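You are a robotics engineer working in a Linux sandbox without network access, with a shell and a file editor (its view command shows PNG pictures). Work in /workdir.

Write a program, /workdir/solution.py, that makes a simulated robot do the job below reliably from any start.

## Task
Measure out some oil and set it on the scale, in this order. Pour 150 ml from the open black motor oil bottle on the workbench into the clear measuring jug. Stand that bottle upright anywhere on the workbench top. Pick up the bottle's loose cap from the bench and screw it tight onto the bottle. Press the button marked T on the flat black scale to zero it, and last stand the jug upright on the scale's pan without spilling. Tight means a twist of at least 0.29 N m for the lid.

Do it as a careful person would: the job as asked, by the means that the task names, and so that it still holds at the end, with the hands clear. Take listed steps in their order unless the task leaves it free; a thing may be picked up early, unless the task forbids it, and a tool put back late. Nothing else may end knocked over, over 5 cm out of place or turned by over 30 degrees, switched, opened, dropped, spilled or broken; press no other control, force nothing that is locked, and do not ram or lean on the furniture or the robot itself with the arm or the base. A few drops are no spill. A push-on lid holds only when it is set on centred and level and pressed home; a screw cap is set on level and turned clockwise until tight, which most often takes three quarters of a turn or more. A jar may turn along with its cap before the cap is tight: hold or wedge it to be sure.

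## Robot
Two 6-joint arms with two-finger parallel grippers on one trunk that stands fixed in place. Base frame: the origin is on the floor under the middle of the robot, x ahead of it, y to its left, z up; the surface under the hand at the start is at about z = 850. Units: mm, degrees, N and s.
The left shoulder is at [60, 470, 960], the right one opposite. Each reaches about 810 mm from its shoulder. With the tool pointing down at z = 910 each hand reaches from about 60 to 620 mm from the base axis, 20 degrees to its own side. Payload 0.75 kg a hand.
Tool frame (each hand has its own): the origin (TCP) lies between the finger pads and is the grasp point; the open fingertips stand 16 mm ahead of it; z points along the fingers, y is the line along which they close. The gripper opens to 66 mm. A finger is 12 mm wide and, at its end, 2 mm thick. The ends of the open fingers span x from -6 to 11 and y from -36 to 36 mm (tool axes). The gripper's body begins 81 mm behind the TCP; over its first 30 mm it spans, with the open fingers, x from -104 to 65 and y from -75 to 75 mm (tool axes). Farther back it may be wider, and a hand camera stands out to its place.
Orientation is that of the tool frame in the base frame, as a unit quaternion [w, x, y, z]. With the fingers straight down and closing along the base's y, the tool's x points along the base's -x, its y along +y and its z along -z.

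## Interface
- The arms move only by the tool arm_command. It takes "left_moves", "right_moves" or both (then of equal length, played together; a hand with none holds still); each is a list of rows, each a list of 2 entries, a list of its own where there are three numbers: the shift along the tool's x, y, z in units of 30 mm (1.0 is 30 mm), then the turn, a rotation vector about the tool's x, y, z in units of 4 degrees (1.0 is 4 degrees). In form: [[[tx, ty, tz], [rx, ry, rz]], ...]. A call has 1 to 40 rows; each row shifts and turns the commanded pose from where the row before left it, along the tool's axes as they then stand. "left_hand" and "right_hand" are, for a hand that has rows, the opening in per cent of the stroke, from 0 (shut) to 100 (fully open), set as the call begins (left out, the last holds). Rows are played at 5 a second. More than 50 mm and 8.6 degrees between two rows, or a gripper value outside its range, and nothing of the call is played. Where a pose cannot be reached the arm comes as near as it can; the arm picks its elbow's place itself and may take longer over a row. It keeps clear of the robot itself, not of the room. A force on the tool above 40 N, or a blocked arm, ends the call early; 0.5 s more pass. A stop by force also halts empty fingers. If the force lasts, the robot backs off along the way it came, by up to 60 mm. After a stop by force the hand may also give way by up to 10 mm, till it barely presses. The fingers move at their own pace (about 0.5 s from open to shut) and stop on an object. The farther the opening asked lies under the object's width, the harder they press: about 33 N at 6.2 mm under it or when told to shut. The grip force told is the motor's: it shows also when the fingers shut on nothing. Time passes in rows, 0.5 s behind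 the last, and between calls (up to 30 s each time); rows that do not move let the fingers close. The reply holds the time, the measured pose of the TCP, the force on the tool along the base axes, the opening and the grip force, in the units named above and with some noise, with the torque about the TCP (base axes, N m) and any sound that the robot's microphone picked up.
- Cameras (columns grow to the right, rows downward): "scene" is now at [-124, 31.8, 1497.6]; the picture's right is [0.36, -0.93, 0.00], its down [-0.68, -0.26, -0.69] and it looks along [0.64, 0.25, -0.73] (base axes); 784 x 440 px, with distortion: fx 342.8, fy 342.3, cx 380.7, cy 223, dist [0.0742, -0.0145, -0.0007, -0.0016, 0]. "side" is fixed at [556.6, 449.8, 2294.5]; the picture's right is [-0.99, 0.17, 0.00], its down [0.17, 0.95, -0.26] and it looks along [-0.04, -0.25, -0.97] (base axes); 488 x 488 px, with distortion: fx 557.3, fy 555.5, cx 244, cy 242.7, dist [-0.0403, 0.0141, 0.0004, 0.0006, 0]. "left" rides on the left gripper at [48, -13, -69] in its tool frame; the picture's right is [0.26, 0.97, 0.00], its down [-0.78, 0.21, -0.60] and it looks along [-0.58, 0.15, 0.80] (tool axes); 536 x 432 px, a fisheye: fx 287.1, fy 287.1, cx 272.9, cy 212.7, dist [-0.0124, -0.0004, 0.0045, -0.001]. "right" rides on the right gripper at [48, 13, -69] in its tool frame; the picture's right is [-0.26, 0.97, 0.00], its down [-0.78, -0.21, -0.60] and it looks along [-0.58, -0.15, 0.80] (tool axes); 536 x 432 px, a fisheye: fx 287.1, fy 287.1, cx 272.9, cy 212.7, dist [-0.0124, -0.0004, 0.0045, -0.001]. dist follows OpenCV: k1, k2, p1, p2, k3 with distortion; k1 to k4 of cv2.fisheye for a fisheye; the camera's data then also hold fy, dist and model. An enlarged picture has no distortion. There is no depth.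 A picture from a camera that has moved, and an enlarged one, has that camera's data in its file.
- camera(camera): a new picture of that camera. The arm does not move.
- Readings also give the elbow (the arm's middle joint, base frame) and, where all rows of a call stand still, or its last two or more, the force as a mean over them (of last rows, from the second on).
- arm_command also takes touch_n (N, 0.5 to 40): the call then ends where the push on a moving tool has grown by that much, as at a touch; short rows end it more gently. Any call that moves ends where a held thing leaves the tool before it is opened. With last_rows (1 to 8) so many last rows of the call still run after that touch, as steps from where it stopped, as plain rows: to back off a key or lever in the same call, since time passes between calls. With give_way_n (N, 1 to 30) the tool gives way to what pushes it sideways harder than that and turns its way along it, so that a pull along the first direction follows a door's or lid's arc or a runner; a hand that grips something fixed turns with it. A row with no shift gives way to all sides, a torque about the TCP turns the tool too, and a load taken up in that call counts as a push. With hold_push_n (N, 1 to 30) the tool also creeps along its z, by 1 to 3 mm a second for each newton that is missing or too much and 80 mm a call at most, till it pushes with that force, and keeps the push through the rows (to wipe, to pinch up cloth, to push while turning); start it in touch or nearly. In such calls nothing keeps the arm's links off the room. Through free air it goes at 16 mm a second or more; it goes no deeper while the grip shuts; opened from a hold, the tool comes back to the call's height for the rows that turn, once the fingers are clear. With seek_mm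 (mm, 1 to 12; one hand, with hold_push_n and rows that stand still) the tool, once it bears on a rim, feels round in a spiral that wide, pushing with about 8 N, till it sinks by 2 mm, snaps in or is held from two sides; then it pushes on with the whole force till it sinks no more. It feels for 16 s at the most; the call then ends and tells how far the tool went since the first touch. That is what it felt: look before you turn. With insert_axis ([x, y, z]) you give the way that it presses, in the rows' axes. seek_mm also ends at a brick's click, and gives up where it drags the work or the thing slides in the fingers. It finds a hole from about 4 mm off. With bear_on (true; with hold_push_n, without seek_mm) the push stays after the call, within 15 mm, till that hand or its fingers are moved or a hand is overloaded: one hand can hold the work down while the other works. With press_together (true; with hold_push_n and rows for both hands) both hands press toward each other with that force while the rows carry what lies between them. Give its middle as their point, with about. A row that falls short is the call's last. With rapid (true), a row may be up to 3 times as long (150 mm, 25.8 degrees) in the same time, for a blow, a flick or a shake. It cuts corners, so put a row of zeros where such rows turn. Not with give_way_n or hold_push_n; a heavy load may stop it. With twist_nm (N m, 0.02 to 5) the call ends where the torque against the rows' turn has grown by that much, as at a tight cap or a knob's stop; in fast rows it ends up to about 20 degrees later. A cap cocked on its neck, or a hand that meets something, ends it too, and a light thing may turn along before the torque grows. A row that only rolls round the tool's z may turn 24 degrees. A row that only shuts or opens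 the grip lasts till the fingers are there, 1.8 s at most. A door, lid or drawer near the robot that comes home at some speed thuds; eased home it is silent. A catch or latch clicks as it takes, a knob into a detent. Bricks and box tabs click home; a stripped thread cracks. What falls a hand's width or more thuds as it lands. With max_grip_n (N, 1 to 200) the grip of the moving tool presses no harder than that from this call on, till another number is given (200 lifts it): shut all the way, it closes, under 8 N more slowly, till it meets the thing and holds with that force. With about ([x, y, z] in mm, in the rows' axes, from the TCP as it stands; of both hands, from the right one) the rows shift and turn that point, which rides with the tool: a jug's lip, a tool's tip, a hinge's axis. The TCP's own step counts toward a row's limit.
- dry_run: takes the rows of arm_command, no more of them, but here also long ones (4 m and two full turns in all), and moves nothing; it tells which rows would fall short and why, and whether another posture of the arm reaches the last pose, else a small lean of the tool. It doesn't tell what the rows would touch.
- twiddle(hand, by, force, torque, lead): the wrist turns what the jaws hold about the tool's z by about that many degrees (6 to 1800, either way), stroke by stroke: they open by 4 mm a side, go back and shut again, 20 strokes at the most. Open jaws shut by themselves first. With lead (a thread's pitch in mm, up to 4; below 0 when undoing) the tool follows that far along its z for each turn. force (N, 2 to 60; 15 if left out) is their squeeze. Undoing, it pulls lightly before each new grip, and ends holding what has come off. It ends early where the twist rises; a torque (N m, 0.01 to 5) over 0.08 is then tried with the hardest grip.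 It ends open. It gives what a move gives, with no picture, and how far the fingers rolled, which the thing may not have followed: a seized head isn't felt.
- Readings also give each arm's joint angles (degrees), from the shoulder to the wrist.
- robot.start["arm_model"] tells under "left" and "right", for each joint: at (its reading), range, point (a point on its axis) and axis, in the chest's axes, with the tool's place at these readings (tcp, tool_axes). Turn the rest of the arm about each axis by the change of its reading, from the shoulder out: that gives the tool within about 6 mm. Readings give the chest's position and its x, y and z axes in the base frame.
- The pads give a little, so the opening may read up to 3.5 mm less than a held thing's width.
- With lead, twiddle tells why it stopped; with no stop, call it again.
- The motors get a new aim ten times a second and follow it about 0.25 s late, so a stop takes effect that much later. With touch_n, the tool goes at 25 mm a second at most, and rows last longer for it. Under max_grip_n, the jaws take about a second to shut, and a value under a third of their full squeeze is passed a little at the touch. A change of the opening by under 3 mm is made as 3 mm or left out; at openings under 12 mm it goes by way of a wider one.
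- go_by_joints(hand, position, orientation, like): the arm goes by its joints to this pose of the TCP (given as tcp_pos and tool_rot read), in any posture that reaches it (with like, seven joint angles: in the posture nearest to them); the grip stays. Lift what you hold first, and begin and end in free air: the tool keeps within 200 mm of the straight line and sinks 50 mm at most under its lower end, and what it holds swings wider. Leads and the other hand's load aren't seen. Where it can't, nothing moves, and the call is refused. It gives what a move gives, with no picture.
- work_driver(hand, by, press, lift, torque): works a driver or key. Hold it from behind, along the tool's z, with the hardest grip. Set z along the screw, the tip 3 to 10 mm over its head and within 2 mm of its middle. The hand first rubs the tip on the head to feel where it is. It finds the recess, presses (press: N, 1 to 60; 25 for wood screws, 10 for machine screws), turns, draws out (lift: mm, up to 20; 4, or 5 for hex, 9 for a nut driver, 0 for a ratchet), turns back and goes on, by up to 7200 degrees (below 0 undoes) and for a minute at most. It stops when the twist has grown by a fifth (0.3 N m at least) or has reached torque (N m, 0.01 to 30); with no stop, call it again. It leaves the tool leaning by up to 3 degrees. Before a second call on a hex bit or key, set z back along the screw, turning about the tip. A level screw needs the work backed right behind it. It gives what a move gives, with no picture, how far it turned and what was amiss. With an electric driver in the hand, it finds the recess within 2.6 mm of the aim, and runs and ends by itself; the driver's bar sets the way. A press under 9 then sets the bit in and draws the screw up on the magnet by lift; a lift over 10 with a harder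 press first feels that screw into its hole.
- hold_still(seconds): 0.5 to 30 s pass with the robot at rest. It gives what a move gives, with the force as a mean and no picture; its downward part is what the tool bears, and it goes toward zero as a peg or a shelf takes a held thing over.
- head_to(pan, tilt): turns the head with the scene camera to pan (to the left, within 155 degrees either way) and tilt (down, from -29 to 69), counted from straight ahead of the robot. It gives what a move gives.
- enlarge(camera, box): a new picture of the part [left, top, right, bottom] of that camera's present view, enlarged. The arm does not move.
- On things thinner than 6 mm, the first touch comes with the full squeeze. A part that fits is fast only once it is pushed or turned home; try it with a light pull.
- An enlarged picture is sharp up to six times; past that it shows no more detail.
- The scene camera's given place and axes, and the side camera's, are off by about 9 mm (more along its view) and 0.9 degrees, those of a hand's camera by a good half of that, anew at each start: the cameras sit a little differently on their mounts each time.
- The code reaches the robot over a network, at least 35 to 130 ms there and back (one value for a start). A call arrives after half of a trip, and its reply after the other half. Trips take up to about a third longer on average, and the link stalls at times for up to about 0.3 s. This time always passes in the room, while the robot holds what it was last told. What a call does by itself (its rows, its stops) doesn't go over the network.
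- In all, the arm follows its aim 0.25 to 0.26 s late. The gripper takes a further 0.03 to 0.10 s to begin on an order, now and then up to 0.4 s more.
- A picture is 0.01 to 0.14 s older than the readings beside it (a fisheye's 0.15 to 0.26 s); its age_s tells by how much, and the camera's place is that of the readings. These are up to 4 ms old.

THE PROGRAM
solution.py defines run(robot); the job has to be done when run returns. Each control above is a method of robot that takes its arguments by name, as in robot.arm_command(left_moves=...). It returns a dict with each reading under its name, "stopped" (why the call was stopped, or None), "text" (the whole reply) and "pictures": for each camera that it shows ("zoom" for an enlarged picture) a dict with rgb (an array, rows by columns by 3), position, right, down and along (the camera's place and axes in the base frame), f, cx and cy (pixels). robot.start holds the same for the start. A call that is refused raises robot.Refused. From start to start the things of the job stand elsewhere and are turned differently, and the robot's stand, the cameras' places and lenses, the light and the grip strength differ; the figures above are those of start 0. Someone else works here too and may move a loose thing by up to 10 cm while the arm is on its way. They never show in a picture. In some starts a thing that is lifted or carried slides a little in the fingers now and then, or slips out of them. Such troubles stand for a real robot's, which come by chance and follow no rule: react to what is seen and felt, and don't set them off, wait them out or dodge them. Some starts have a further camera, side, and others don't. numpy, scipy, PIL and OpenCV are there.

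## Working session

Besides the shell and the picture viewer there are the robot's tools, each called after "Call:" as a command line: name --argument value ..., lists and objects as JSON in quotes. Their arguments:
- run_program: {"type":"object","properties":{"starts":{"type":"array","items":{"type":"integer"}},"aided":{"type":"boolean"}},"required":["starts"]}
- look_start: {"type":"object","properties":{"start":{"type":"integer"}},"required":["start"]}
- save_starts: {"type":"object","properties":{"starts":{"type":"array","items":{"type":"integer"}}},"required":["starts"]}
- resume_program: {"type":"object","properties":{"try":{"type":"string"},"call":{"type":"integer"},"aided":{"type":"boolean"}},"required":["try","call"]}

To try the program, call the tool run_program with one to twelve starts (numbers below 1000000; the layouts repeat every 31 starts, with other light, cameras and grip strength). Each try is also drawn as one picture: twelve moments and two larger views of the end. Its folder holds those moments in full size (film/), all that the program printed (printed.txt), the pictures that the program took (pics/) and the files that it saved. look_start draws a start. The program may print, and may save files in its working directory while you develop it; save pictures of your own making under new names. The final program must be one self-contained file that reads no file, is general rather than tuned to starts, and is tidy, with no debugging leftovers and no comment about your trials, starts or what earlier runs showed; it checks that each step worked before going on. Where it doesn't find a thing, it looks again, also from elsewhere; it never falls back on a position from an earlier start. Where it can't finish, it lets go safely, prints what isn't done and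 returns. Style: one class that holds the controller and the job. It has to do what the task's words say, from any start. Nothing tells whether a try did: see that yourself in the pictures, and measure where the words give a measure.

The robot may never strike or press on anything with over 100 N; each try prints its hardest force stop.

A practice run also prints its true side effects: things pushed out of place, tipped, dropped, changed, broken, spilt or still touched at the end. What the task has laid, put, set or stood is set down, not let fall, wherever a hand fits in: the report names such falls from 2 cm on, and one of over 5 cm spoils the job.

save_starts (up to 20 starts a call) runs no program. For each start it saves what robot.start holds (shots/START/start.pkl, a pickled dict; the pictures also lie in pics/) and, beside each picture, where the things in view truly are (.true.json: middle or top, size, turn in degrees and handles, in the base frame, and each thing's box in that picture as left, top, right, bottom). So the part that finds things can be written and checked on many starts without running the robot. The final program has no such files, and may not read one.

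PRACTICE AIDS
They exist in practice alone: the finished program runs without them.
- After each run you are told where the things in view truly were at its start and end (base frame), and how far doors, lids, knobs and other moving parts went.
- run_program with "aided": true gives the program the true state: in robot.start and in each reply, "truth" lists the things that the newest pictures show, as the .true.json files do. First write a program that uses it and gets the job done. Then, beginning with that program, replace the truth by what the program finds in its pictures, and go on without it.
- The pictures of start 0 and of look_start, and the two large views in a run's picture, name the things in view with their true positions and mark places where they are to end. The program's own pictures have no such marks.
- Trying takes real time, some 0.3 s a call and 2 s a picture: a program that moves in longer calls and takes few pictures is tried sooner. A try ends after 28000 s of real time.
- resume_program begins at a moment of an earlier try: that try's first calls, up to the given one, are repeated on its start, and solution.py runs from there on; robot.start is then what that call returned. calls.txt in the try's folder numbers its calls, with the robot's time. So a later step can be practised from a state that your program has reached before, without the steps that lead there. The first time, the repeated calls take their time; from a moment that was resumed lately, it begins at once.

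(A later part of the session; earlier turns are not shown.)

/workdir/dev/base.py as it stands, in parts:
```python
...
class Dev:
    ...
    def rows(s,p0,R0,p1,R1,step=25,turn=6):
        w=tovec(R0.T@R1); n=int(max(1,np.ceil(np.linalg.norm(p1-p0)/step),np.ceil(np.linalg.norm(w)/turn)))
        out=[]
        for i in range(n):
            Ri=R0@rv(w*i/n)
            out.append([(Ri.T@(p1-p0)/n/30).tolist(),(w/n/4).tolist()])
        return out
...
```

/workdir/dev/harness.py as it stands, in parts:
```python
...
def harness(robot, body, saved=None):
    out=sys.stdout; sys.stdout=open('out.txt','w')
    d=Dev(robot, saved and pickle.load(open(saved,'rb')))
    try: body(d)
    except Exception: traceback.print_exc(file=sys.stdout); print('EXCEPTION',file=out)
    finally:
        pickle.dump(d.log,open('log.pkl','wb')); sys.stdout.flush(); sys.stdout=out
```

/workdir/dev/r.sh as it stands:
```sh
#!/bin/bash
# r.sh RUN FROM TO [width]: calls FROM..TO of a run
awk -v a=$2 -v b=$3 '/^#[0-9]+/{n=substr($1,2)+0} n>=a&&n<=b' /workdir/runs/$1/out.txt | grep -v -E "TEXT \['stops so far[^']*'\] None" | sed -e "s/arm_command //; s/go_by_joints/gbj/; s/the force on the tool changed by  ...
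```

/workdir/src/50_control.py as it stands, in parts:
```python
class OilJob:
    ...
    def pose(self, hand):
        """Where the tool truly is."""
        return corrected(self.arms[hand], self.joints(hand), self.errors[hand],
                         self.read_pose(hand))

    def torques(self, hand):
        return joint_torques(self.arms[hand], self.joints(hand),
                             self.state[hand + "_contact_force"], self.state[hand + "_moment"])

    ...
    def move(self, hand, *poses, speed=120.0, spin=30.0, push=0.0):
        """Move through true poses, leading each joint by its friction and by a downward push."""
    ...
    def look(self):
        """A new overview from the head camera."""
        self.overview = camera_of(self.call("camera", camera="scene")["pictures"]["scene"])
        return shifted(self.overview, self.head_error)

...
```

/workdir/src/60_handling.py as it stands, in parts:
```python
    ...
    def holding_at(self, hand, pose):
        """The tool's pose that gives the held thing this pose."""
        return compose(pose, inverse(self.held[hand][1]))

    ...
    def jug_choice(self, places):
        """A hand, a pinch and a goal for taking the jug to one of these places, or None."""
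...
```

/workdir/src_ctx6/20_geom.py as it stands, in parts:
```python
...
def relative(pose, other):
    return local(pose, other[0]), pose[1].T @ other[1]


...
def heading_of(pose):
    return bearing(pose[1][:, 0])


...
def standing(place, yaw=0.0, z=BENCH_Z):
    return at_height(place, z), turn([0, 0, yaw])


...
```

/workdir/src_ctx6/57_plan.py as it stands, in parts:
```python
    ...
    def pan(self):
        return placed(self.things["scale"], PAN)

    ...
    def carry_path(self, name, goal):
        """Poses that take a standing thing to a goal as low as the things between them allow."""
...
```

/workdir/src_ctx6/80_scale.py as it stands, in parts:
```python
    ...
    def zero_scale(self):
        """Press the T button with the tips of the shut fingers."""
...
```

View /workdir/view/a.png

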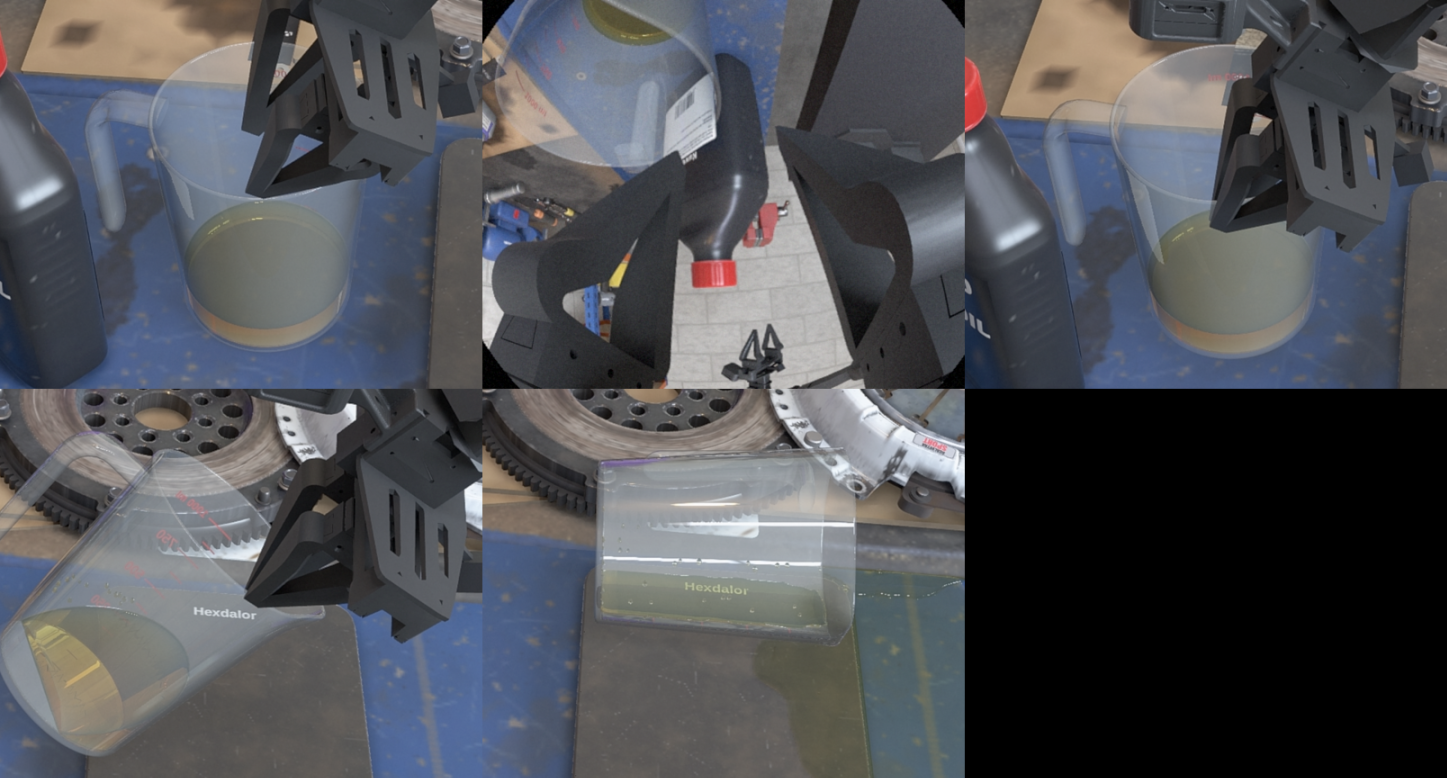

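```bash
cd /workdir && cat > dev/e21.py <<'E'
def body(d):
    d.things['jug']=standing([383.1,97.1],81.6); d.things['scale']=standing([397.6,-90],0.2)
    d.held['right']='jug',relative(d.pose('right'),standing([384,96.8],81.6,878))
    d.loads['right']=np.array(LOADS)
    print('pose',d.pose('right')[0],d.torques('right'),d.loads['right'])
    hand,grasp,goal=d.jug_choice([d.pan()]); print(hand,goal[0],heading_of(goal))
    poses=d.carry_path('jug',goal); print([p[0] for p in poses])
    play=d.play
    def slow(hand,rows,**o):
        for i in range(0,len(rows),2):
            play(hand,rows[i:i+2],**o); d.look(); t=d.truth['measuring jug']; print('   jug',t['centre'],t['yaw'],t['tilt'])
    d.play=slow
    d.move('right',*[d.holding_at('right',p) for p in poses],speed=70.,spin=20.)
LOADS=[0,0,0,0,0,0.]
def run(robot): harness(robot, body, '/workdir/runs/033_start157/zero_scale.pkl')
E
sed -i "s/    d.loads\['right'\]=np.array(LOADS)/    d.note_sliding('right',np.array([0,0.9,-7.9,-0.9,6.9,2.9]))/" dev/e21.py; dev/b.sh dev/e21.py; sed -n '376,381p' runs/033_start157/calls.txt; dev/r.sh 033_start157 376 379 200; sed -n '/^def joint_friction/,/^def arm_foot/p' src/20_geom.py
```

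```text
built
376 455.8 s arm_command
377 457.4 s arm_command
378 457.5 s enlarge
379 461.4 s arm_command
380 461.4 s enlarge
381 462.7 s arm_command
#376 t=455.8 r n=6 {right_hand: 0.0} p=[324.2 88.1 987.8] q=[ 58.4 36.7 54.1 21. 63.5 -46.3] F=[-11.5, -18.6, 0.0] M=[0.14, -0.02, -0.08] o=2.9 g=30.6
#377 t=457.4 r n=5 p=[ 324.5 88.9 1021.3] q=[ 58.4 37.6 46.2 20.1 70.4 -43.4] F=[-16.6, -25.6, -11.7] M=[0.26, 0.1, -0.05] o=2.9 g=31.7
 > check_held jug at [384. 96.8 878. ] tilt 1.3 tcp-in-thing [-17.7 56.6 143.6]
#379 t=461.4 r n=15 p=[ 357.1 -85.7 1028.3] q=[ 44. 7.4 92.4 24.7 54.9 -50.7] F=[13.0, 13.9, 3.3] M=[-0.29, 0.27, 0.13] o=2.9 g=30.9
 > check_held jug at [ 416.5 -109.8 885.5] tilt 8.1 tcp-in-thing [-17.1 57. 144.8]
def joint_friction(arm, joints):
    """The N m that each joint needs to slide; the shoulder's grows with its load."""
    elbow, wrist, tcp, _ = arm_chain(arm, joints)
    lever = np.linalg.norm((0.6 * elbow + 0.55 * wrist + 0.45 * tcp - 1.6 * arm["shoulder"])[:2])
    return np.array([0.22, 0.75 + 0.0033 * lever, 1.55, 0.07, 0.32, 0.01])


def arm_foot(arm, errors):
```

Call:
resume_program --try "033_start157" --call 378 --aided true

```text
start 157: the program ran to its end; ended at 470 s after 16 calls; force stops 0; side effects: jug is still touched; picture: runs/034_start157/film.png
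truly, at the start (base frame, mm): motor oil bottle middle [444.0, 449.0, 961.0], turned -121.0 degrees; measuring jug middle [386.0, 110.0, 922.0], turned 81.0 degrees; parts scale tare button middle [314.0, -145.0, 869.0], slid to -0.0 (shut 0.0, open 2.0); parts scale pan top [418.0, -90.0, 868.0], turned -90.0 degrees; lid middle [350.0, 270.0, 861.0], turned -90.0 degrees; plastic tag middle [581.0, -319.0, 851.0], turned -90.0 degrees; terminal clamp bolt middle [631.0, -438.0, 861.0], turned to -0.0 degrees (shut 0.0, open 720.0); battery terminal clamp middle [632.0, -458.0, 859.0], turned -98.0 degrees; red box flap middle [627.0, -440.0, 851.0], turned -90.0 degrees
truly, at the end (base frame, mm): motor oil bottle middle [345.0, 231.0, 961.0], turned -136.0 degrees; measuring jug middle [414.0, -73.0, 944.0], turned 75.0 degrees; parts scale tare button middle [314.0, -145.0, 869.0], slid to -0.0 (shut 0.0, open 2.0); parts scale pan top [418.0, -90.0, 868.0], turned -90.0 degrees; parts scale middle [400.0, -90.0, 859.0], turned -90.0 degrees; cover bolt middle [570.0, -14.0, 884.0], turned -90.0 degrees; vice jaw middle [270.0, 660.0, 920.0], slid to 0.0 (shut 0.0, open 80.0); plastic tag middle [580.0, -85.0, 851.0], turned -90.0 degrees; cover bolt middle [603.0, -134.0, 884.0], turned -90.0 degrees; vice screw bar middle [195.0, 660.0, 896.0], turned to 0.0 degrees (shut 0.0, open 200.0); lid middle [345.0, 231.0, 1066.0], turned -121.0 degrees; small washer middle [574.0, 110.0, 853.0], turned -90.0 degrees; cover bolt middle [659.0, 75.0, 884.0], turned -90.0 degrees; plastic tag middle [581.0, -319.0, 851.0], turned -90.0 degrees; black card end middle [615.0, 118.0, 853.0], turned to 0.0 degrees (shut 0.0, open 150.0); flywheel middle [691.0, -46.0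, 875.0], turned -90.0 degrees
truly, parts that move: parts scale tare button slides from 0 (shut) to 2 (open) mm: -0 at the start, -0 to 1.8 on the way, -0 at the end; terminal clamp bolt turns from 0 (shut) to 720 (open) degrees: -0 at the start, -0 to -0 on the way, -0 at the end; vice jaw slides from 0 (shut) to 80 (open) mm: 0 at the start, 0 to 0 on the way, 0 at the end; vice screw bar turns from 0 (shut) to 200 (open) degrees: 0 at the start, 0 to 0 on the way, 0 at the end; purple battery pack release button slides from 0 (shut) to 3 (open) mm: -0 at the start, -0 to -0 on the way, -0 at the end; black card end turns from 0 (shut) to 150 (open) degrees: 0 at the start, 0 to 0 on the way, 0 at the end; black card end turns from 0 (shut) to 150 (open) degrees: 0 at the start, 0 to 0 on the way, 0 at the end; black card end turns from 0 (shut) to 150 (open) degrees: 0 at the start, 0 to 0 on the way, 0 at the end
```

```bash
cd /workdir && sed -e "s/arm_command //; s/  */ /g; s/'//g" runs/034_start157/out.txt | cut -c1-170
```

```text
pose [ 324.6 88.9 1021.6] [ 0.5 -1.3 2.2 0.2 -0.2 0.1] [0.3 1.8 0.6 0.2 0.1 0.1]
right [415.6 -89.9 868. ] 68.1733040833236
[array([383.1, 97.1, 886. ]), array([399.3, 3.6, 886. ]), array([415.6, -89.9, 886. ])]
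#1 t=463.0 r n=2 p=[ 327.9 77.6 1024.2] q=[ 57.7 35.4 49.4 19.9 69.9 -43.1] F=[17.4, 27.6, 3.9] M=[-0.3, 0.34, 0.07] o=2.9 g=30.8
 jug [388.0, 99.0, 960.0] 84.0 1
#3 t=464.0 r n=2 p=[ 333.1 52.1 1026.3] q=[ 56. 29.8 58.5 20.2 66.3 -44.2] F=[18.2, 25.9, 2.9] M=[-0.37, 0.1, -0.06] o=7.2 g=1.6
 jug [366.0, 70.0, 933.0] 86.0 20
#5 t=465.1 r n=2 p=[ 336. 27.6 1026.5] q=[ 54.4 24.8 66.7 20.6 63.1 -45.2] F=[15.1, 22.4, 2.3] M=[-0.27, 0.39, 0.14] o=2.5 g=30.9
 jug [393.0, 46.0, 941.0] 83.0 4
#7 t=466.1 r n=2 p=[ 340.4 2.6 1028.3] q=[ 52.5 20.4 73.2 21. 61. -45.9] F=[15.9, 20.3, 2.0] M=[-0.36, 0.31, 0.1] o=2.5 g=31.4
 jug [398.0, 19.0, 942.0] 81.0 4
#9 t=467.2 r n=2 p=[ 345.3 -20.6 1029.9] q=[ 50.5 16.9 78.2 21.4 59.8 -46.6] F=[14.0, 18.4, 0.5] M=[-0.35, 0.31, 0.13] o=2.5 g=30.8
 jug [404.0, -6.0, 944.0] 79.0 4
#11 t=468.2 r n=2 p=[ 350.1 -46.1 1029.5] q=[ 48.1 13.2 83.8 22.5 58.1 -48.1] F=[14.9, 17.4, 0.9] M=[-0.31, 0.3, 0.08] o=2.5 g=31.0
 jug [409.0, -33.0, 944.0] 78.0 4
#13 t=469.3 r n=2 p=[ 355. -71.9 1029. ] q=[ 45.7 9.8 88.6 22.7 57. -49.3] F=[13.8, 15.1, 0.7] M=[-0.21, 0.43, 0.08] o=2.5 g=31.0
 jug [414.0, -61.0, 943.0] 76.0 4
#15 t=470.1 r n=1 p=[ 355.5 -83.3 1029.4] q=[ 44.6 8.2 90.8 23.2 56.6 -49.8] F=[13.3, 14.8, 1.6] M=[-0.11, 0.51, 0.14] o=2.5 g=31.0
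 jug [415.0, -73.0, 944.0] 75.0 4
```

```bash
cd /workdir; wc -l src/*.py; cat src/10_head.py src/20_geom.py src/30_fit.py
```

```text
   23 src/10_head.py
  374 src/20_geom.py
  164 src/30_fit.py
  186 src/40_things.py
   37 src/45_oil.py
  288 src/50_control.py
  108 src/55_world.py
  236 src/57_plan.py
  197 src/60_handling.py
  106 src/70_pour.py
  156 src/75_cap.py
   43 src/80_scale.py
   48 src/90_job.py
 1966 total
"""Pour 150 ml of oil into the jug, cap the bottle, zero the scale and stand the jug on it.

Units are mm, degrees, N and s, in the robot's base frame. The program first calibrates the head
camera, the hand cameras and the arms' joints against each other on the bench's paint. After that
it finds each thing by fitting its outline in enlarged pictures, and looks again before it grips.
"""
import contextlib
import functools
import itertools

import cv2
import numpy as np
from scipy.optimize import least_squares
from scipy.spatial.transform import Rotation

HANDS = ("left", "right")
JOINTS = [0, 1, 3, 4, 5, 6]
GIVE = np.array([0.35, 0.39, 0.28, 0.9, 0.75, 0.0])  # degrees that a joint yields to a N m
UP = np.array([0.0, 0.0, 1.0])
STILL = [[0.0, 0.0, 0.0], [0.0, 0.0, 0.0]]
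BENCH_Z = 850.0
OIL_ML, TRAILING_ML = 150.0, 5.0  # the measure, and what still runs in after tipping back
TWIST_NM = 0.46  # as read from the motors, with room for their friction and noise


# ---------------------------------------------------------------- geometry

def unit(v):
    v = np.asarray(v, float)
    return v / (np.linalg.norm(v, axis=-1, keepdims=True) + 1e-12)


def wrap(angle):
    return (angle + 180.0) % 360.0 - 180.0


def bearing(v):
    return float(np.degrees(np.arctan2(v[1], v[0])))


def level(heading):
    """The level unit vector with this heading."""
    a = np.radians(heading)
    return np.stack([np.cos(a), np.sin(a), np.zeros_like(a)], -1)


def at_height(point, z):
    return np.array([point[0], point[1], z], float)


def turn(vector):
    """The rotation matrix of a rotation vector in degrees."""
    return cv2.Rodrigues(np.radians(np.asarray(vector, float)))[0]


def turn_vector(matrix):
    return np.degrees(Rotation.from_matrix(matrix).as_rotvec())


def tool_axes(heading, lean=0.0, roll=0.0):
    """Tool axes: fingers down, leaned toward the heading (90 is level), then rolled."""
    return turn([0, 0, heading]) @ turn([0, 180 - lean, 0]) @ turn([0, 0, roll])


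def placed(pose, points):
    """Base-frame points of points that are given in a pose's own axes."""
    return pose[0] + points @ pose[1].T


def local(pose, points):
    return (points - pose[0]) @ pose[1]


def compose(pose, inner):
    return placed(pose, inner[0]), pose[1] @ inner[1]


def relative(pose, other):
    return local(pose, other[0]), pose[1].T @ other[1]


def nudged(pose, change):
    """The pose after a shift and a turn along its own axes."""
    return compose(pose, (change[:3], turn(change[3:])))


def raised(pose, height):
    return pose[0] + UP * height, pose[1]


def inverse(pose):
    return -pose[0] @ pose[1], pose[1].T


def heading_of(pose):
    return bearing(pose[1][:, 0])


def tilt_of(pose):
    return float(np.degrees(np.arccos(np.clip(pose[1][2, 2], -1, 1))))


def standing(place, yaw=0.0, z=BENCH_Z):
    return at_height(place, z), turn([0, 0, yaw])


def either_way(pose):
    """A standing thing's pose, and the same turned half round."""
    return [pose, standing(pose[0], heading_of(pose) + 180)]


def blend(a, b, share):
    """The pose that lies this share of the way from pose a to pose b."""
    return a[0] + (b[0] - a[0]) * share, a[1] @ turn(turn_vector(a[1].T @ b[1]) * share)


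def gap(a, b):
    """Distance and angle between two poses."""
    return np.linalg.norm(b[0] - a[0]), np.linalg.norm(turn_vector(a[1].T @ b[1]))


# ---------------------------------------------------------------- cameras

def camera_of(picture):
    u, _, v = np.linalg.svd(np.array([picture[k] for k in ("right", "down", "along")], float).T)
    return {"p": np.array(picture["position"], float), "R": u @ v, "rgb": picture["rgb"],
            "f": np.array([picture["f"], picture.get("fy", picture["f"])], float),
            "c": np.array([picture["cx"], picture["cy"]], float),
            "fisheye": picture.get("model") == "fisheye", "dist": picture.get("dist")}


def shifted(cam, change):
    """The camera after a shift and a turn along the base axes."""
    return dict(cam, p=cam["p"] + change[:3], R=turn(change[3:6]) @ cam["R"])


def to_pixels(cam, d):
    k = cam["dist"]
    if cam["fisheye"]:
        r = np.hypot(d[..., 0], d[..., 1]) + 1e-12
        t = np.arctan2(r, d[..., 2])
        m = d[..., :2] * (t * np.polyval([k[3], k[2], k[1], k[0], 1], t * t) / r)[..., None]
    else:
        m = d[..., :2] / np.maximum(d[..., 2:], 1e-3)
        if k is not None:
            x, y = m[..., 0], m[..., 1]
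            r2 = np.minimum(x * x + y * y, 3.5)
            g = np.polyval([k[4], k[1], k[0], 1], r2)
            m = np.stack([x * g + 2 * k[2] * x * y + k[3] * (r2 + 2 * x * x),
                          y * g + k[2] * (r2 + 2 * y * y) + 2 * k[3] * x * y], -1)
    return m * cam["f"] + cam["c"]


def project(cam, points):
    return to_pixels(cam, (np.asarray(points, float) - cam["p"]) @ cam["R"])


def rays(cam, pixels):
    """The lines of sight of pixels, as unit vectors in the base frame."""
    pixels = np.asarray(pixels, float)
    m = (pixels - cam["c"]) / cam["f"]
    if cam["fisheye"]:
        k = cam["dist"]
        r = t = np.linalg.norm(m, axis=-1, keepdims=True) + 1e-12
        for _ in range(6):
            t = r / np.polyval([k[3], k[2], k[1], k[0], 1], t * t)
        d = np.concatenate([m * np.sin(t) / r, np.cos(t)], -1)
    else:
        d = np.concatenate([m, np.ones_like(m[..., :1])], -1)
        for _ in range(0 if cam["dist"] is None else 12):
            d[..., :2] += 0.85 * (pixels - to_pixels(cam, d)) / cam["f"]
    return unit(d) @ cam["R"].T


def meet_level(origin, directions, z):
    return origin + directions * ((z - origin[2]) / directions[..., 2])[..., None]


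def on_level(cam, pixels, z):
    return meet_level(cam["p"], rays(cam, pixels), z)


def in_view(cam, pixels, margin=2):
    rows, columns = cam["rgb"].shape[:2]
    u, v = pixels[..., 0], pixels[..., 1]
    return (u > margin) & (u < columns - 1 - margin) & (v > margin) & (v < rows - 1 - margin)


def blur(image, sigma):
    return cv2.GaussianBlur(np.asarray(image, np.float32), (0, 0), sigma)


def disc(size):
    return cv2.getStructuringElement(cv2.MORPH_ELLIPSE, (size, size))


def level_grid(x_range, y_range, z, step=1.0):
    """Points of a level plane, laid out as seen from above with x up and y to the left."""
    xs = np.arange(x_range[1], x_range[0], -step)
    ys = np.arange(y_range[1], y_range[0], -step)
    return np.stack([*np.meshgrid(xs, ys, indexing="ij"), np.full((len(xs), len(ys)), z)], -1)


def grid_points(grid, cells):
    """The points of a level grid at (column, row) cells."""
    cells = np.asarray(cells, float)
    return (grid[0, 0] + cells[..., :1] * (grid[0, 1] - grid[0, 0])
            + cells[..., 1:] * (grid[1, 0] - grid[0, 0]))


def drape(cams, grid):
    """What the cameras show at a grid of points, and where any of them shows something."""
    image = np.zeros(grid.shape, np.float32)
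    seen = np.zeros(grid.shape[:2], bool)
    for cam in cams:
        uv = project(cam, grid).astype(np.float32)
        inside = in_view(cam, uv) & ((grid - cam["p"]) @ cam["R"][:, 2] > 0)
        part = cv2.remap(cam["rgb"].astype(np.float32), uv[..., 0], uv[..., 1], cv2.INTER_LINEAR)
        both = inside & seen
        if both.sum() > 500:
            part *= image[both].mean(0) / part[both].mean(0)
        image[inside & ~seen] = part[inside & ~seen]
        seen |= inside
    return image, seen


# ---------------------------------------------------------------- arm kinematics

def arm_of(start, hand):
    """Link lengths, joint senses and ranges of one arm, from the robot's own model."""
    model = start["arm_model"][hand]
    points = np.array(model["point"], float) + start["chest position"]
    shoulder, elbow, wrist = points[1], points[3], points[5]
    sense = float(np.sign(model["axis"][0][2]))
    upper = elbow - shoulder
    ahead = level(sense * model["at"][0])
    return {"shoulder": shoulder, "upper": np.linalg.norm(upper),
            "fore": np.linalg.norm(wrist - elbow),
            "tool": np.linalg.norm(np.array(model["tcp"]) + start["chest position"] - wrist),
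            "crank": np.degrees(np.arctan2(upper @ ahead, upper[2])) - model["at"][1],
            "sense": np.array([sense, 1, 1, sense, 1, sense]),
            "range": np.array(model["range"], float)[JOINTS]}


def arm_chain(arm, joints):
    """Elbow, wrist, TCP and tool axes at these joint angles."""
    q = joints * arm["sense"]
    base = turn([0, 0, q[0]])
    elbow = arm["shoulder"] + (base @ turn([0, q[1] + arm["crank"], 0]))[:, 2] * arm["upper"]
    fore = base @ turn([0, q[1] + q[2] - 90, 0])
    wrist = elbow + fore[:, 0] * arm["fore"]
    axes = fore @ turn([q[3], 0, 0]) @ turn([0, q[4], 0]) @ turn([q[5], 0, 0]) @ turn([0, 90, 0])
    return elbow, wrist, wrist + axes[:, 2] * arm["tool"], axes


def arm_joints(arm, pose, like=None):
    """The joint angles for a pose, with the wrist posture nearest to like; None if too far."""
    reach = pose[0] - pose[1][:, 2] * arm["tool"] - arm["shoulder"]
    span, a, b = np.linalg.norm(reach), arm["upper"], arm["fore"]
    if not 60 < span < a + b - 1:
        return None
    rise = np.degrees(np.arctan2(reach[2], np.hypot(reach[0], reach[1])))
    upper = rise + np.degrees(np.arccos((a * a + span * span - b * b) / (2 * a * span)))
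    fore = rise - np.degrees(np.arccos((b * b + span * span - a * a) / (2 * b * span)))
    shoulder = 90 - upper - arm["crank"]
    m = (turn([0, 0, bearing(reach)]) @ turn([0, -fore, 0])).T @ pose[1] @ turn([0, -90, 0])
    twist, bend, roll = np.degrees([np.arctan2(m[1, 0], -m[2, 0]),
                                    np.arccos(np.clip(m[0, 0], -1, 1)),
                                    np.arctan2(m[0, 1], m[0, 2])])
    first = [bearing(reach), shoulder, 90 - fore - shoulder]
    options = [np.array(first + wrist) * arm["sense"]
               for wrist in ([twist, bend, roll], [wrap(twist + 180), -bend, wrap(roll + 180)])]
    return min(options, key=lambda q: abs(q[3] - (0 if like is None else like[3])))


def joint_torques(arm, joints, force, moment):
    """The N m that a force at the wrist and a moment come to at each joint."""
    wrist, axes = arm_chain(arm, joints)[1::2]
    moves = [arm_chain(arm, joints + step)[1::2] for step in 0.01 * np.eye(6)]
    return np.array([np.dot(force, moved - wrist) / 1000
                     + np.dot(moment, np.radians(turn_vector(turned @ axes.T)))
                     for moved, turned in moves]) / np.radians(0.01)


def joint_friction(arm, joints):
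    """The N m that each joint needs to slide; the shoulder's grows with its load."""
    elbow, wrist, tcp, _ = arm_chain(arm, joints)
    lever = np.linalg.norm((0.6 * elbow + 0.55 * wrist + 0.45 * tcp - 1.6 * arm["shoulder"])[:2])
    return np.array([0.22, 0.75 + 0.0033 * lever, 1.55, 0.07, 0.32, 0.01])


def arm_foot(arm, errors):
    """The true pose of the arm's foot, as a shift and a turn of the base frame."""
    rotation = turn([errors[9], errors[10], 0])
    return arm["shoulder"] + errors[6:9] - rotation @ arm["shoulder"], rotation


def corrected(arm, joints, errors, pose):
    """Where a pose that rides on the tool truly is, given where it is read."""
    read = arm_chain(arm, joints)[2:]
    true = compose(arm_foot(arm, errors), arm_chain(arm, joints + errors[:6])[2:])
    return compose(true, relative(read, pose))


def hand_camera(arm, joints, errors, cam):
    """A hand camera with the errors of the arm and of its mount taken out."""
    axes = arm_chain(arm, joints)[3]
    mounted = cam["p"] + axes @ errors[11:14], turn(axes @ errors[14:17]) @ cam["R"]
    p, rotation = corrected(arm, joints, errors, mounted)
    return dict(cam, p=p, R=rotation)


# ---------------------------------------------------------------- matching the bench's paint

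def blueness(image):
    return np.log(image[..., 2] + 8.0) - np.log(image[..., 0] + 8.0)


def paint_pattern(image, seen):
    """The chips and scratches of the blue paint, evened out, and where the paint is."""
    blue = blueness(blur(image, 1.0))
    typical = np.percentile(blue[seen], 85) if seen.any() else 1.0
    paint = ((blue > max(0.3 * typical, 0.08)) & seen).astype(np.uint8)
    paint = cv2.morphologyEx(paint, cv2.MORPH_OPEN, disc(5))
    paint = cv2.morphologyEx(paint, cv2.MORPH_CLOSE, disc(21)) & seen.astype(np.uint8)
    paint = cv2.erode(paint, disc(7)).astype(np.float32)
    red = np.log(image[..., 0] + 8.0) * paint
    detail = paint * (blur(red, 1.5) / (blur(paint, 1.5) + 1e-3)
                      - blur(red, 6) / (blur(paint, 6) + 1e-3))
    spread = np.sqrt(blur(detail ** 2, 15) / (blur(paint, 15) + 1e-3)) + 0.004
    return np.clip(detail / spread, -2, 3.5), paint


def peak_offset(before, at, after):
    return 0.5 * (before - after) / (before - 2 * at + after - 1e-9)


def match_patches(chart, pattern, paint, search, half=24):
    """Rows of (column, row) in the pattern and (column, row) of the same patch in the chart."""
    found = []
    padded = cv2.copyMakeBorder(chart, search, search, search, search, cv2.BORDER_CONSTANT)
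    size = 2 * half + 1
    energy = np.sqrt(np.maximum(cv2.boxFilter(padded ** 2, -1, (size, size)), 0.5)) * size
    for r in range(half, chart.shape[0] - half, half):
        for c in range(half, chart.shape[1] - half, half):
            window = np.s_[r - half:r + half + 1, c - half:c + half + 1]
            if paint[window].mean() < 0.7:
                continue
            area = padded[r - half:r + half + 1 + 2 * search, c - half:c + half + 1 + 2 * search]
            score = cv2.matchTemplate(area, pattern[window], cv2.TM_CCORR)
            score /= np.linalg.norm(pattern[window]) + 1e-6
            score /= energy[r:r + 2 * search + 1, c:c + 2 * search + 1]
            i, j = np.unravel_index(score.argmax(), score.shape)
            if score[i, j] > 0.35 and 0 < min(i, j) and max(i, j) < 2 * search:
                found.append([c, r, c + j - search + peak_offset(*score[i, j - 1:j + 2]),
                              r + i - search + peak_offset(*score[i - 1:i + 2, j])])
    return np.array(found).reshape(-1, 4)


def bench_misfit(cam, sights, targets):
    return (meet_level(cam["p"], sights @ cam["R"].T, BENCH_Z) - targets)[:, :2].ravel()


def register(cam, grid, chart):
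    """Match a hand picture to the chart: sights in the camera's axes and their bench points."""
    change = np.zeros(6)
    for search, slack in ((60, 12.0), (12, 2.0), (5, 0.7)):
        moved = shifted(cam, change)
        pairs = match_patches(chart, *paint_pattern(*drape([moved], grid)), search)
        if len(pairs) < 10:
            return None
        moves = pairs[:, 2:] - pairs[:, :2]
        apart = np.linalg.norm(pairs[:, None, :2] - pairs[None, :, :2], axis=-1)
        agree = np.linalg.norm(moves[:, None] - moves[None], axis=-1) < 3 + 0.1 * apart
        pairs = pairs[agree[(agree & (apart < 150)).sum(1).argmax()]]
        sights = unit(grid_points(grid, pairs[:, :2]) - moved["p"]) @ moved["R"]
        targets = grid_points(grid, pairs[:, 2:])
        for scale in (slack, slack / 3):
            fit = least_squares(lambda x: np.r_[bench_misfit(shifted(cam, x), sights, targets),
                                                x / [25, 25, 25, 8, 8, 8]],
                                change, loss="cauchy", f_scale=max(scale, 0.7), max_nfev=25)
            change = fit.x
    good = np.linalg.norm(fit.fun[:-6].reshape(-1, 2), axis=1) < 1.5
    if good.sum() < 15 or good.mean() < 0.6:
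        return None
    keep = np.flatnonzero(good)
    keep = keep[np.linspace(0, len(keep) - 1, min(len(keep), 60)).astype(int)]
    return sights[keep], targets[keep]


def match_weights(cam, sights, targets):
    """Weights of one picture's matches, which share a little play in the arm's pose."""
    play = np.diag([0.25, 0.25, 0.25, 0.04, 0.04, 0.04])
    base = bench_misfit(cam, sights, targets)
    shared = np.array([bench_misfit(shifted(cam, x), sights, targets) - base for x in play]).T
    values, vectors = np.linalg.eigh(shared @ shared.T + 0.4 ** 2 * np.eye(len(base)))
    return (vectors / np.sqrt(values)).T


# ---------------------------------------------------------------- fitting outlines

def mesh_edges(grid):
    """Convex edges of a mesh of rings: middles, vectors and the normals of the two faces."""
    after = np.roll(grid, -1, 1)
    normals = unit(np.cross(after[:-1] - grid[1:], after[1:] - grid[:-1]))
    centres = (grid[:-1] + grid[1:] + after[:-1] + after[1:]) / 4
    kinds = [(grid[:-1], grid[1:], np.roll(normals, 1, 1), normals,
              centres - np.roll(centres, 1, 1)),
             (grid[1:-1], after[1:-1], normals[:-1], normals[1:], centres[1:] - centres[:-1])]
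    edges = [np.stack([(a + b) / 2, b - a, n, m], -2)[((m - n) * step).sum(-1) > 1e-6]
             for a, b, n, m, step in kinds]
    return np.concatenate(edges)


def finer(table, step):
    """A table of rows that begin with a radius and a height, filled in to this spacing."""
    table = np.array(table, float)
    parts = [np.linspace(a, b, int(np.hypot(*(b - a)[:2]) / step) + 1, endpoint=False)
             for a, b in zip(table[:-1], table[1:])]
    return np.concatenate(parts + [table[-1:]])


def rounded(table, count=72, step=3.0):
    """Rings from rows of half length, height, half width and corner radius, from the bottom up."""
    around = level(np.r_[0, np.arange(0.5, 360), 360])
    rings = []
    for length, z, width, corner in finer(table, step):
        ring = np.sign(around.round(9)) * [length - corner, width - corner, 0] + corner * around
        way = np.r_[0, np.cumsum(np.linalg.norm(np.diff(ring, axis=0), axis=1))]
        marks = np.linspace(0, way[-1], count, endpoint=False)
        rings.append(np.stack([np.interp(marks, way, v) for v in ring.T], -1) + z * UP)
    return np.array(rings)


def lathe(profile, count=72, step=3.0):
    """The rings of a round thing with this profile of radii and heights."""
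    return rounded([(r, z, r, r) for r, z in profile], count, step)


def outline(edges, eye):
    """Points, outward normals and lengths of the line where a mesh turns away from the eye."""
    sight = unit(eye - edges[:, 0])
    a, b = (edges[:, 2] * sight).sum(1), (edges[:, 3] * sight).sum(1)
    on = a * b < 0
    edges, sight = edges[on], sight[on]
    normals = unit(np.abs(b[on, None]) * edges[:, 2] + np.abs(a[on, None]) * edges[:, 3])
    lengths = np.abs((np.cross(normals, sight) * edges[:, 1]).sum(1))
    keep = lengths > 0.2
    return edges[keep, 0], normals[keep], lengths[keep]


def sample(image, uv):
    uv = np.asarray(uv, np.float32)
    flat = uv.reshape(-1, uv.shape[-2], 2)
    values = cv2.remap(image, flat[..., 0], flat[..., 1], cv2.INTER_LINEAR,
                       borderMode=cv2.BORDER_REPLICATE)
    return values.reshape(uv.shape[:-1] + image.shape[2:])


def seen_outline(cam, edges, pose):
    """The outline within a picture: own points, pixels, normals, pixels a mm and lengths."""
    points, normals, lengths = outline(edges, local(pose, cam["p"]))
    uv = project(cam, placed(pose, points))
    along = np.cross(normals, unit(points - local(pose, cam["p"])))
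    tangents = project(cam, placed(pose, points + 0.1 * along)) - uv
    outward = project(cam, placed(pose, points + 0.1 * normals)) - uv
    across = unit(tangents[:, ::-1] * [1, -1])
    scale = (across * outward).sum(1) * 10
    inside = in_view(cam, uv, 4)
    return [v[inside] for v in (points, uv, across * np.sign(scale)[:, None], np.abs(scale),
                                lengths)]


def hidden(cam, points):
    """Which points lie behind the camera's blockers."""
    blockers = cam.get("blockers", np.empty((0, 3))) - cam["p"]
    sights = points - cam["p"]
    depths = unit(sights) @ blockers.T
    return (((blockers ** 2).sum(1) - depths ** 2 < 11 ** 2)
            & (depths < np.linalg.norm(sights, axis=1)[:, None] - 8)).any(1)


def find_edges(image, uv, across, reach, strength):
    """How many pixels outward the best edge lies from each point, and how strong it is."""
    steps = np.linspace(-1, 1, 2 * int(np.max(reach, initial=2)) + 9)
    offsets = steps * (np.reshape(reach, (-1, 1)) + 1.5)
    spots = uv[:, None] + offsets[..., None] * across[:, None]
    sideways = across[:, None, ::-1] * [1, -1]
    rise = sum(sample(image, spots + side + across[:, None])
               - sample(image, spots + side - across[:, None])
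               for side in (-1.5 * sideways, 0, 1.5 * sideways)) / 3
    power = strength(rise)
    peaks = (power[:, 1:-1] >= power[:, :-2]) & (power[:, 1:-1] > power[:, 2:])
    rated = power[:, 1:-1] * peaks * np.exp(-1.2 * steps[1:-1] ** 2)
    rows, best = np.arange(len(uv)), rated.argmax(1) + 1
    fine = peak_offset(power[rows, best - 1], power[rows, best], power[rows, best + 1])
    shift = offsets[rows, best] + np.clip(fine, -1, 1) * (offsets[:, 1] - offsets[:, 0])
    return shift, power[rows, best] * (rated.max(1, initial=0) > 0)


def fit_outline(cam, thing, pose, spread, reaches=(6, 4, 2, 1.2)):
    """Fit a thing's pose to its edges in a picture; also gives the share of outline that fits."""
    image = thing["image"](cam["rgb"])
    spread, change, share = np.array(spread, float), np.zeros(6), 0.0
    free = np.flatnonzero(spread > 0)
    for reach in reaches:
        now = nudged(pose, change)
        points, uv, across, scale, lengths = seen_outline(cam, thing["edges"], now)
        if len(uv) < 8:
            return pose, 0.0
        shift, power = find_edges(image, uv, across, reach * scale, thing["strength"])
        moves = [project(cam, placed(nudged(pose, change + 0.1 * step), points)) - uv
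                 for step in np.eye(6)[free]]
        slopes, misses = 10 * (np.array(moves) * across).sum(-1).T / scale[:, None], shift / scale
        shown = lengths * ~hidden(cam, placed(now, points))
        trust, step = shown * np.clip(power, 0, 1), np.zeros(len(free))
        for width in reach * np.array([1.0, 0.6, 0.4, 0.3, 0.25, 0.25]):
            w = trust / (1 + ((misses - slopes @ step) / width) ** 2) ** 2 / 2
            step = np.linalg.solve((slopes.T * w) @ slopes + np.diag(spread[free] ** -2),
                                   (slopes.T * w) @ misses - change[free] / spread[free] ** 2)
        change[free] += step
        share = trust @ (np.abs(misses - slopes @ step) < 0.7) / max(shown.sum(), lengths.sum() / 2)
    return nudged(pose, change), float(share)


def edge_directions(image, faint):
    """Each pixel's edge direction at twice its angle, with a length that nears 1 on clear edges."""
    du, dv = (cv2.Sobel(image, cv2.CV_32F, *order, scale=0.25).reshape(*image.shape[:2], -1)
              for order in ((1, 0), (0, 1)))
    field = np.stack([(du * du - dv * dv).sum(-1), (2 * du * dv).sum(-1)], -1)
    return field / ((du * du + dv * dv).sum(-1) + faint ** 2)[..., None]


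def search(cam, thing, x_range, y_range, step, count, z=BENCH_Z):
    """The best separate standing poses in an area, by how their outlines lie along edges."""
    grid = level_grid(x_range, y_range, z, step)
    field = edge_directions(thing["image"](cam["rgb"]), thing["faint"])
    per_mm = cam["f"][0] / np.linalg.norm(grid.mean((0, 1)) - cam["p"])
    field = blur(field, max(0.4 * step * per_mm, 0.6))
    found = []
    for rows in np.array_split(grid, 1 + int(np.ptp(x_range) / 110), 0):
        for block in np.array_split(rows, 1 + int(np.ptp(y_range) / 110), 1):
            spots = block.reshape(-1, 3)
            middle = spots.mean(0)
            for yaw in np.arange(0, thing["period"], 2 * step):
                pose = standing(middle, yaw, z)
                points, uv, across, _, lengths = seen_outline(cam, thing["edges"], pose)
                if len(uv) < 20:
                    continue
                way = np.cumsum(lengths)
                pick = np.searchsorted(way, np.linspace(0, 0.999, 150) * way[-1])
                points, uv, (u, v) = placed(pose, points[pick]), uv[pick], across[pick].T
                slopes = np.array([project(cam, points + axis) - uv for axis in np.eye(3)[:2]])
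                values = sample(field, uv + np.tensordot((spots - middle)[:, :2], slopes, 1))
                scores = values.reshape(len(spots), -1) @ np.c_[u * u - v * v, 2 * u * v].ravel()
                found.append((scores.max(), spots[scores.argmax()], yaw))
    best = []
    for _, spot, yaw in sorted(found, key=lambda entry: -entry[0]):
        if len(best) < count and all(np.linalg.norm(spot - other[0]) > 30 for other in best):
            best.append(standing(spot, yaw, z))
    return best
```

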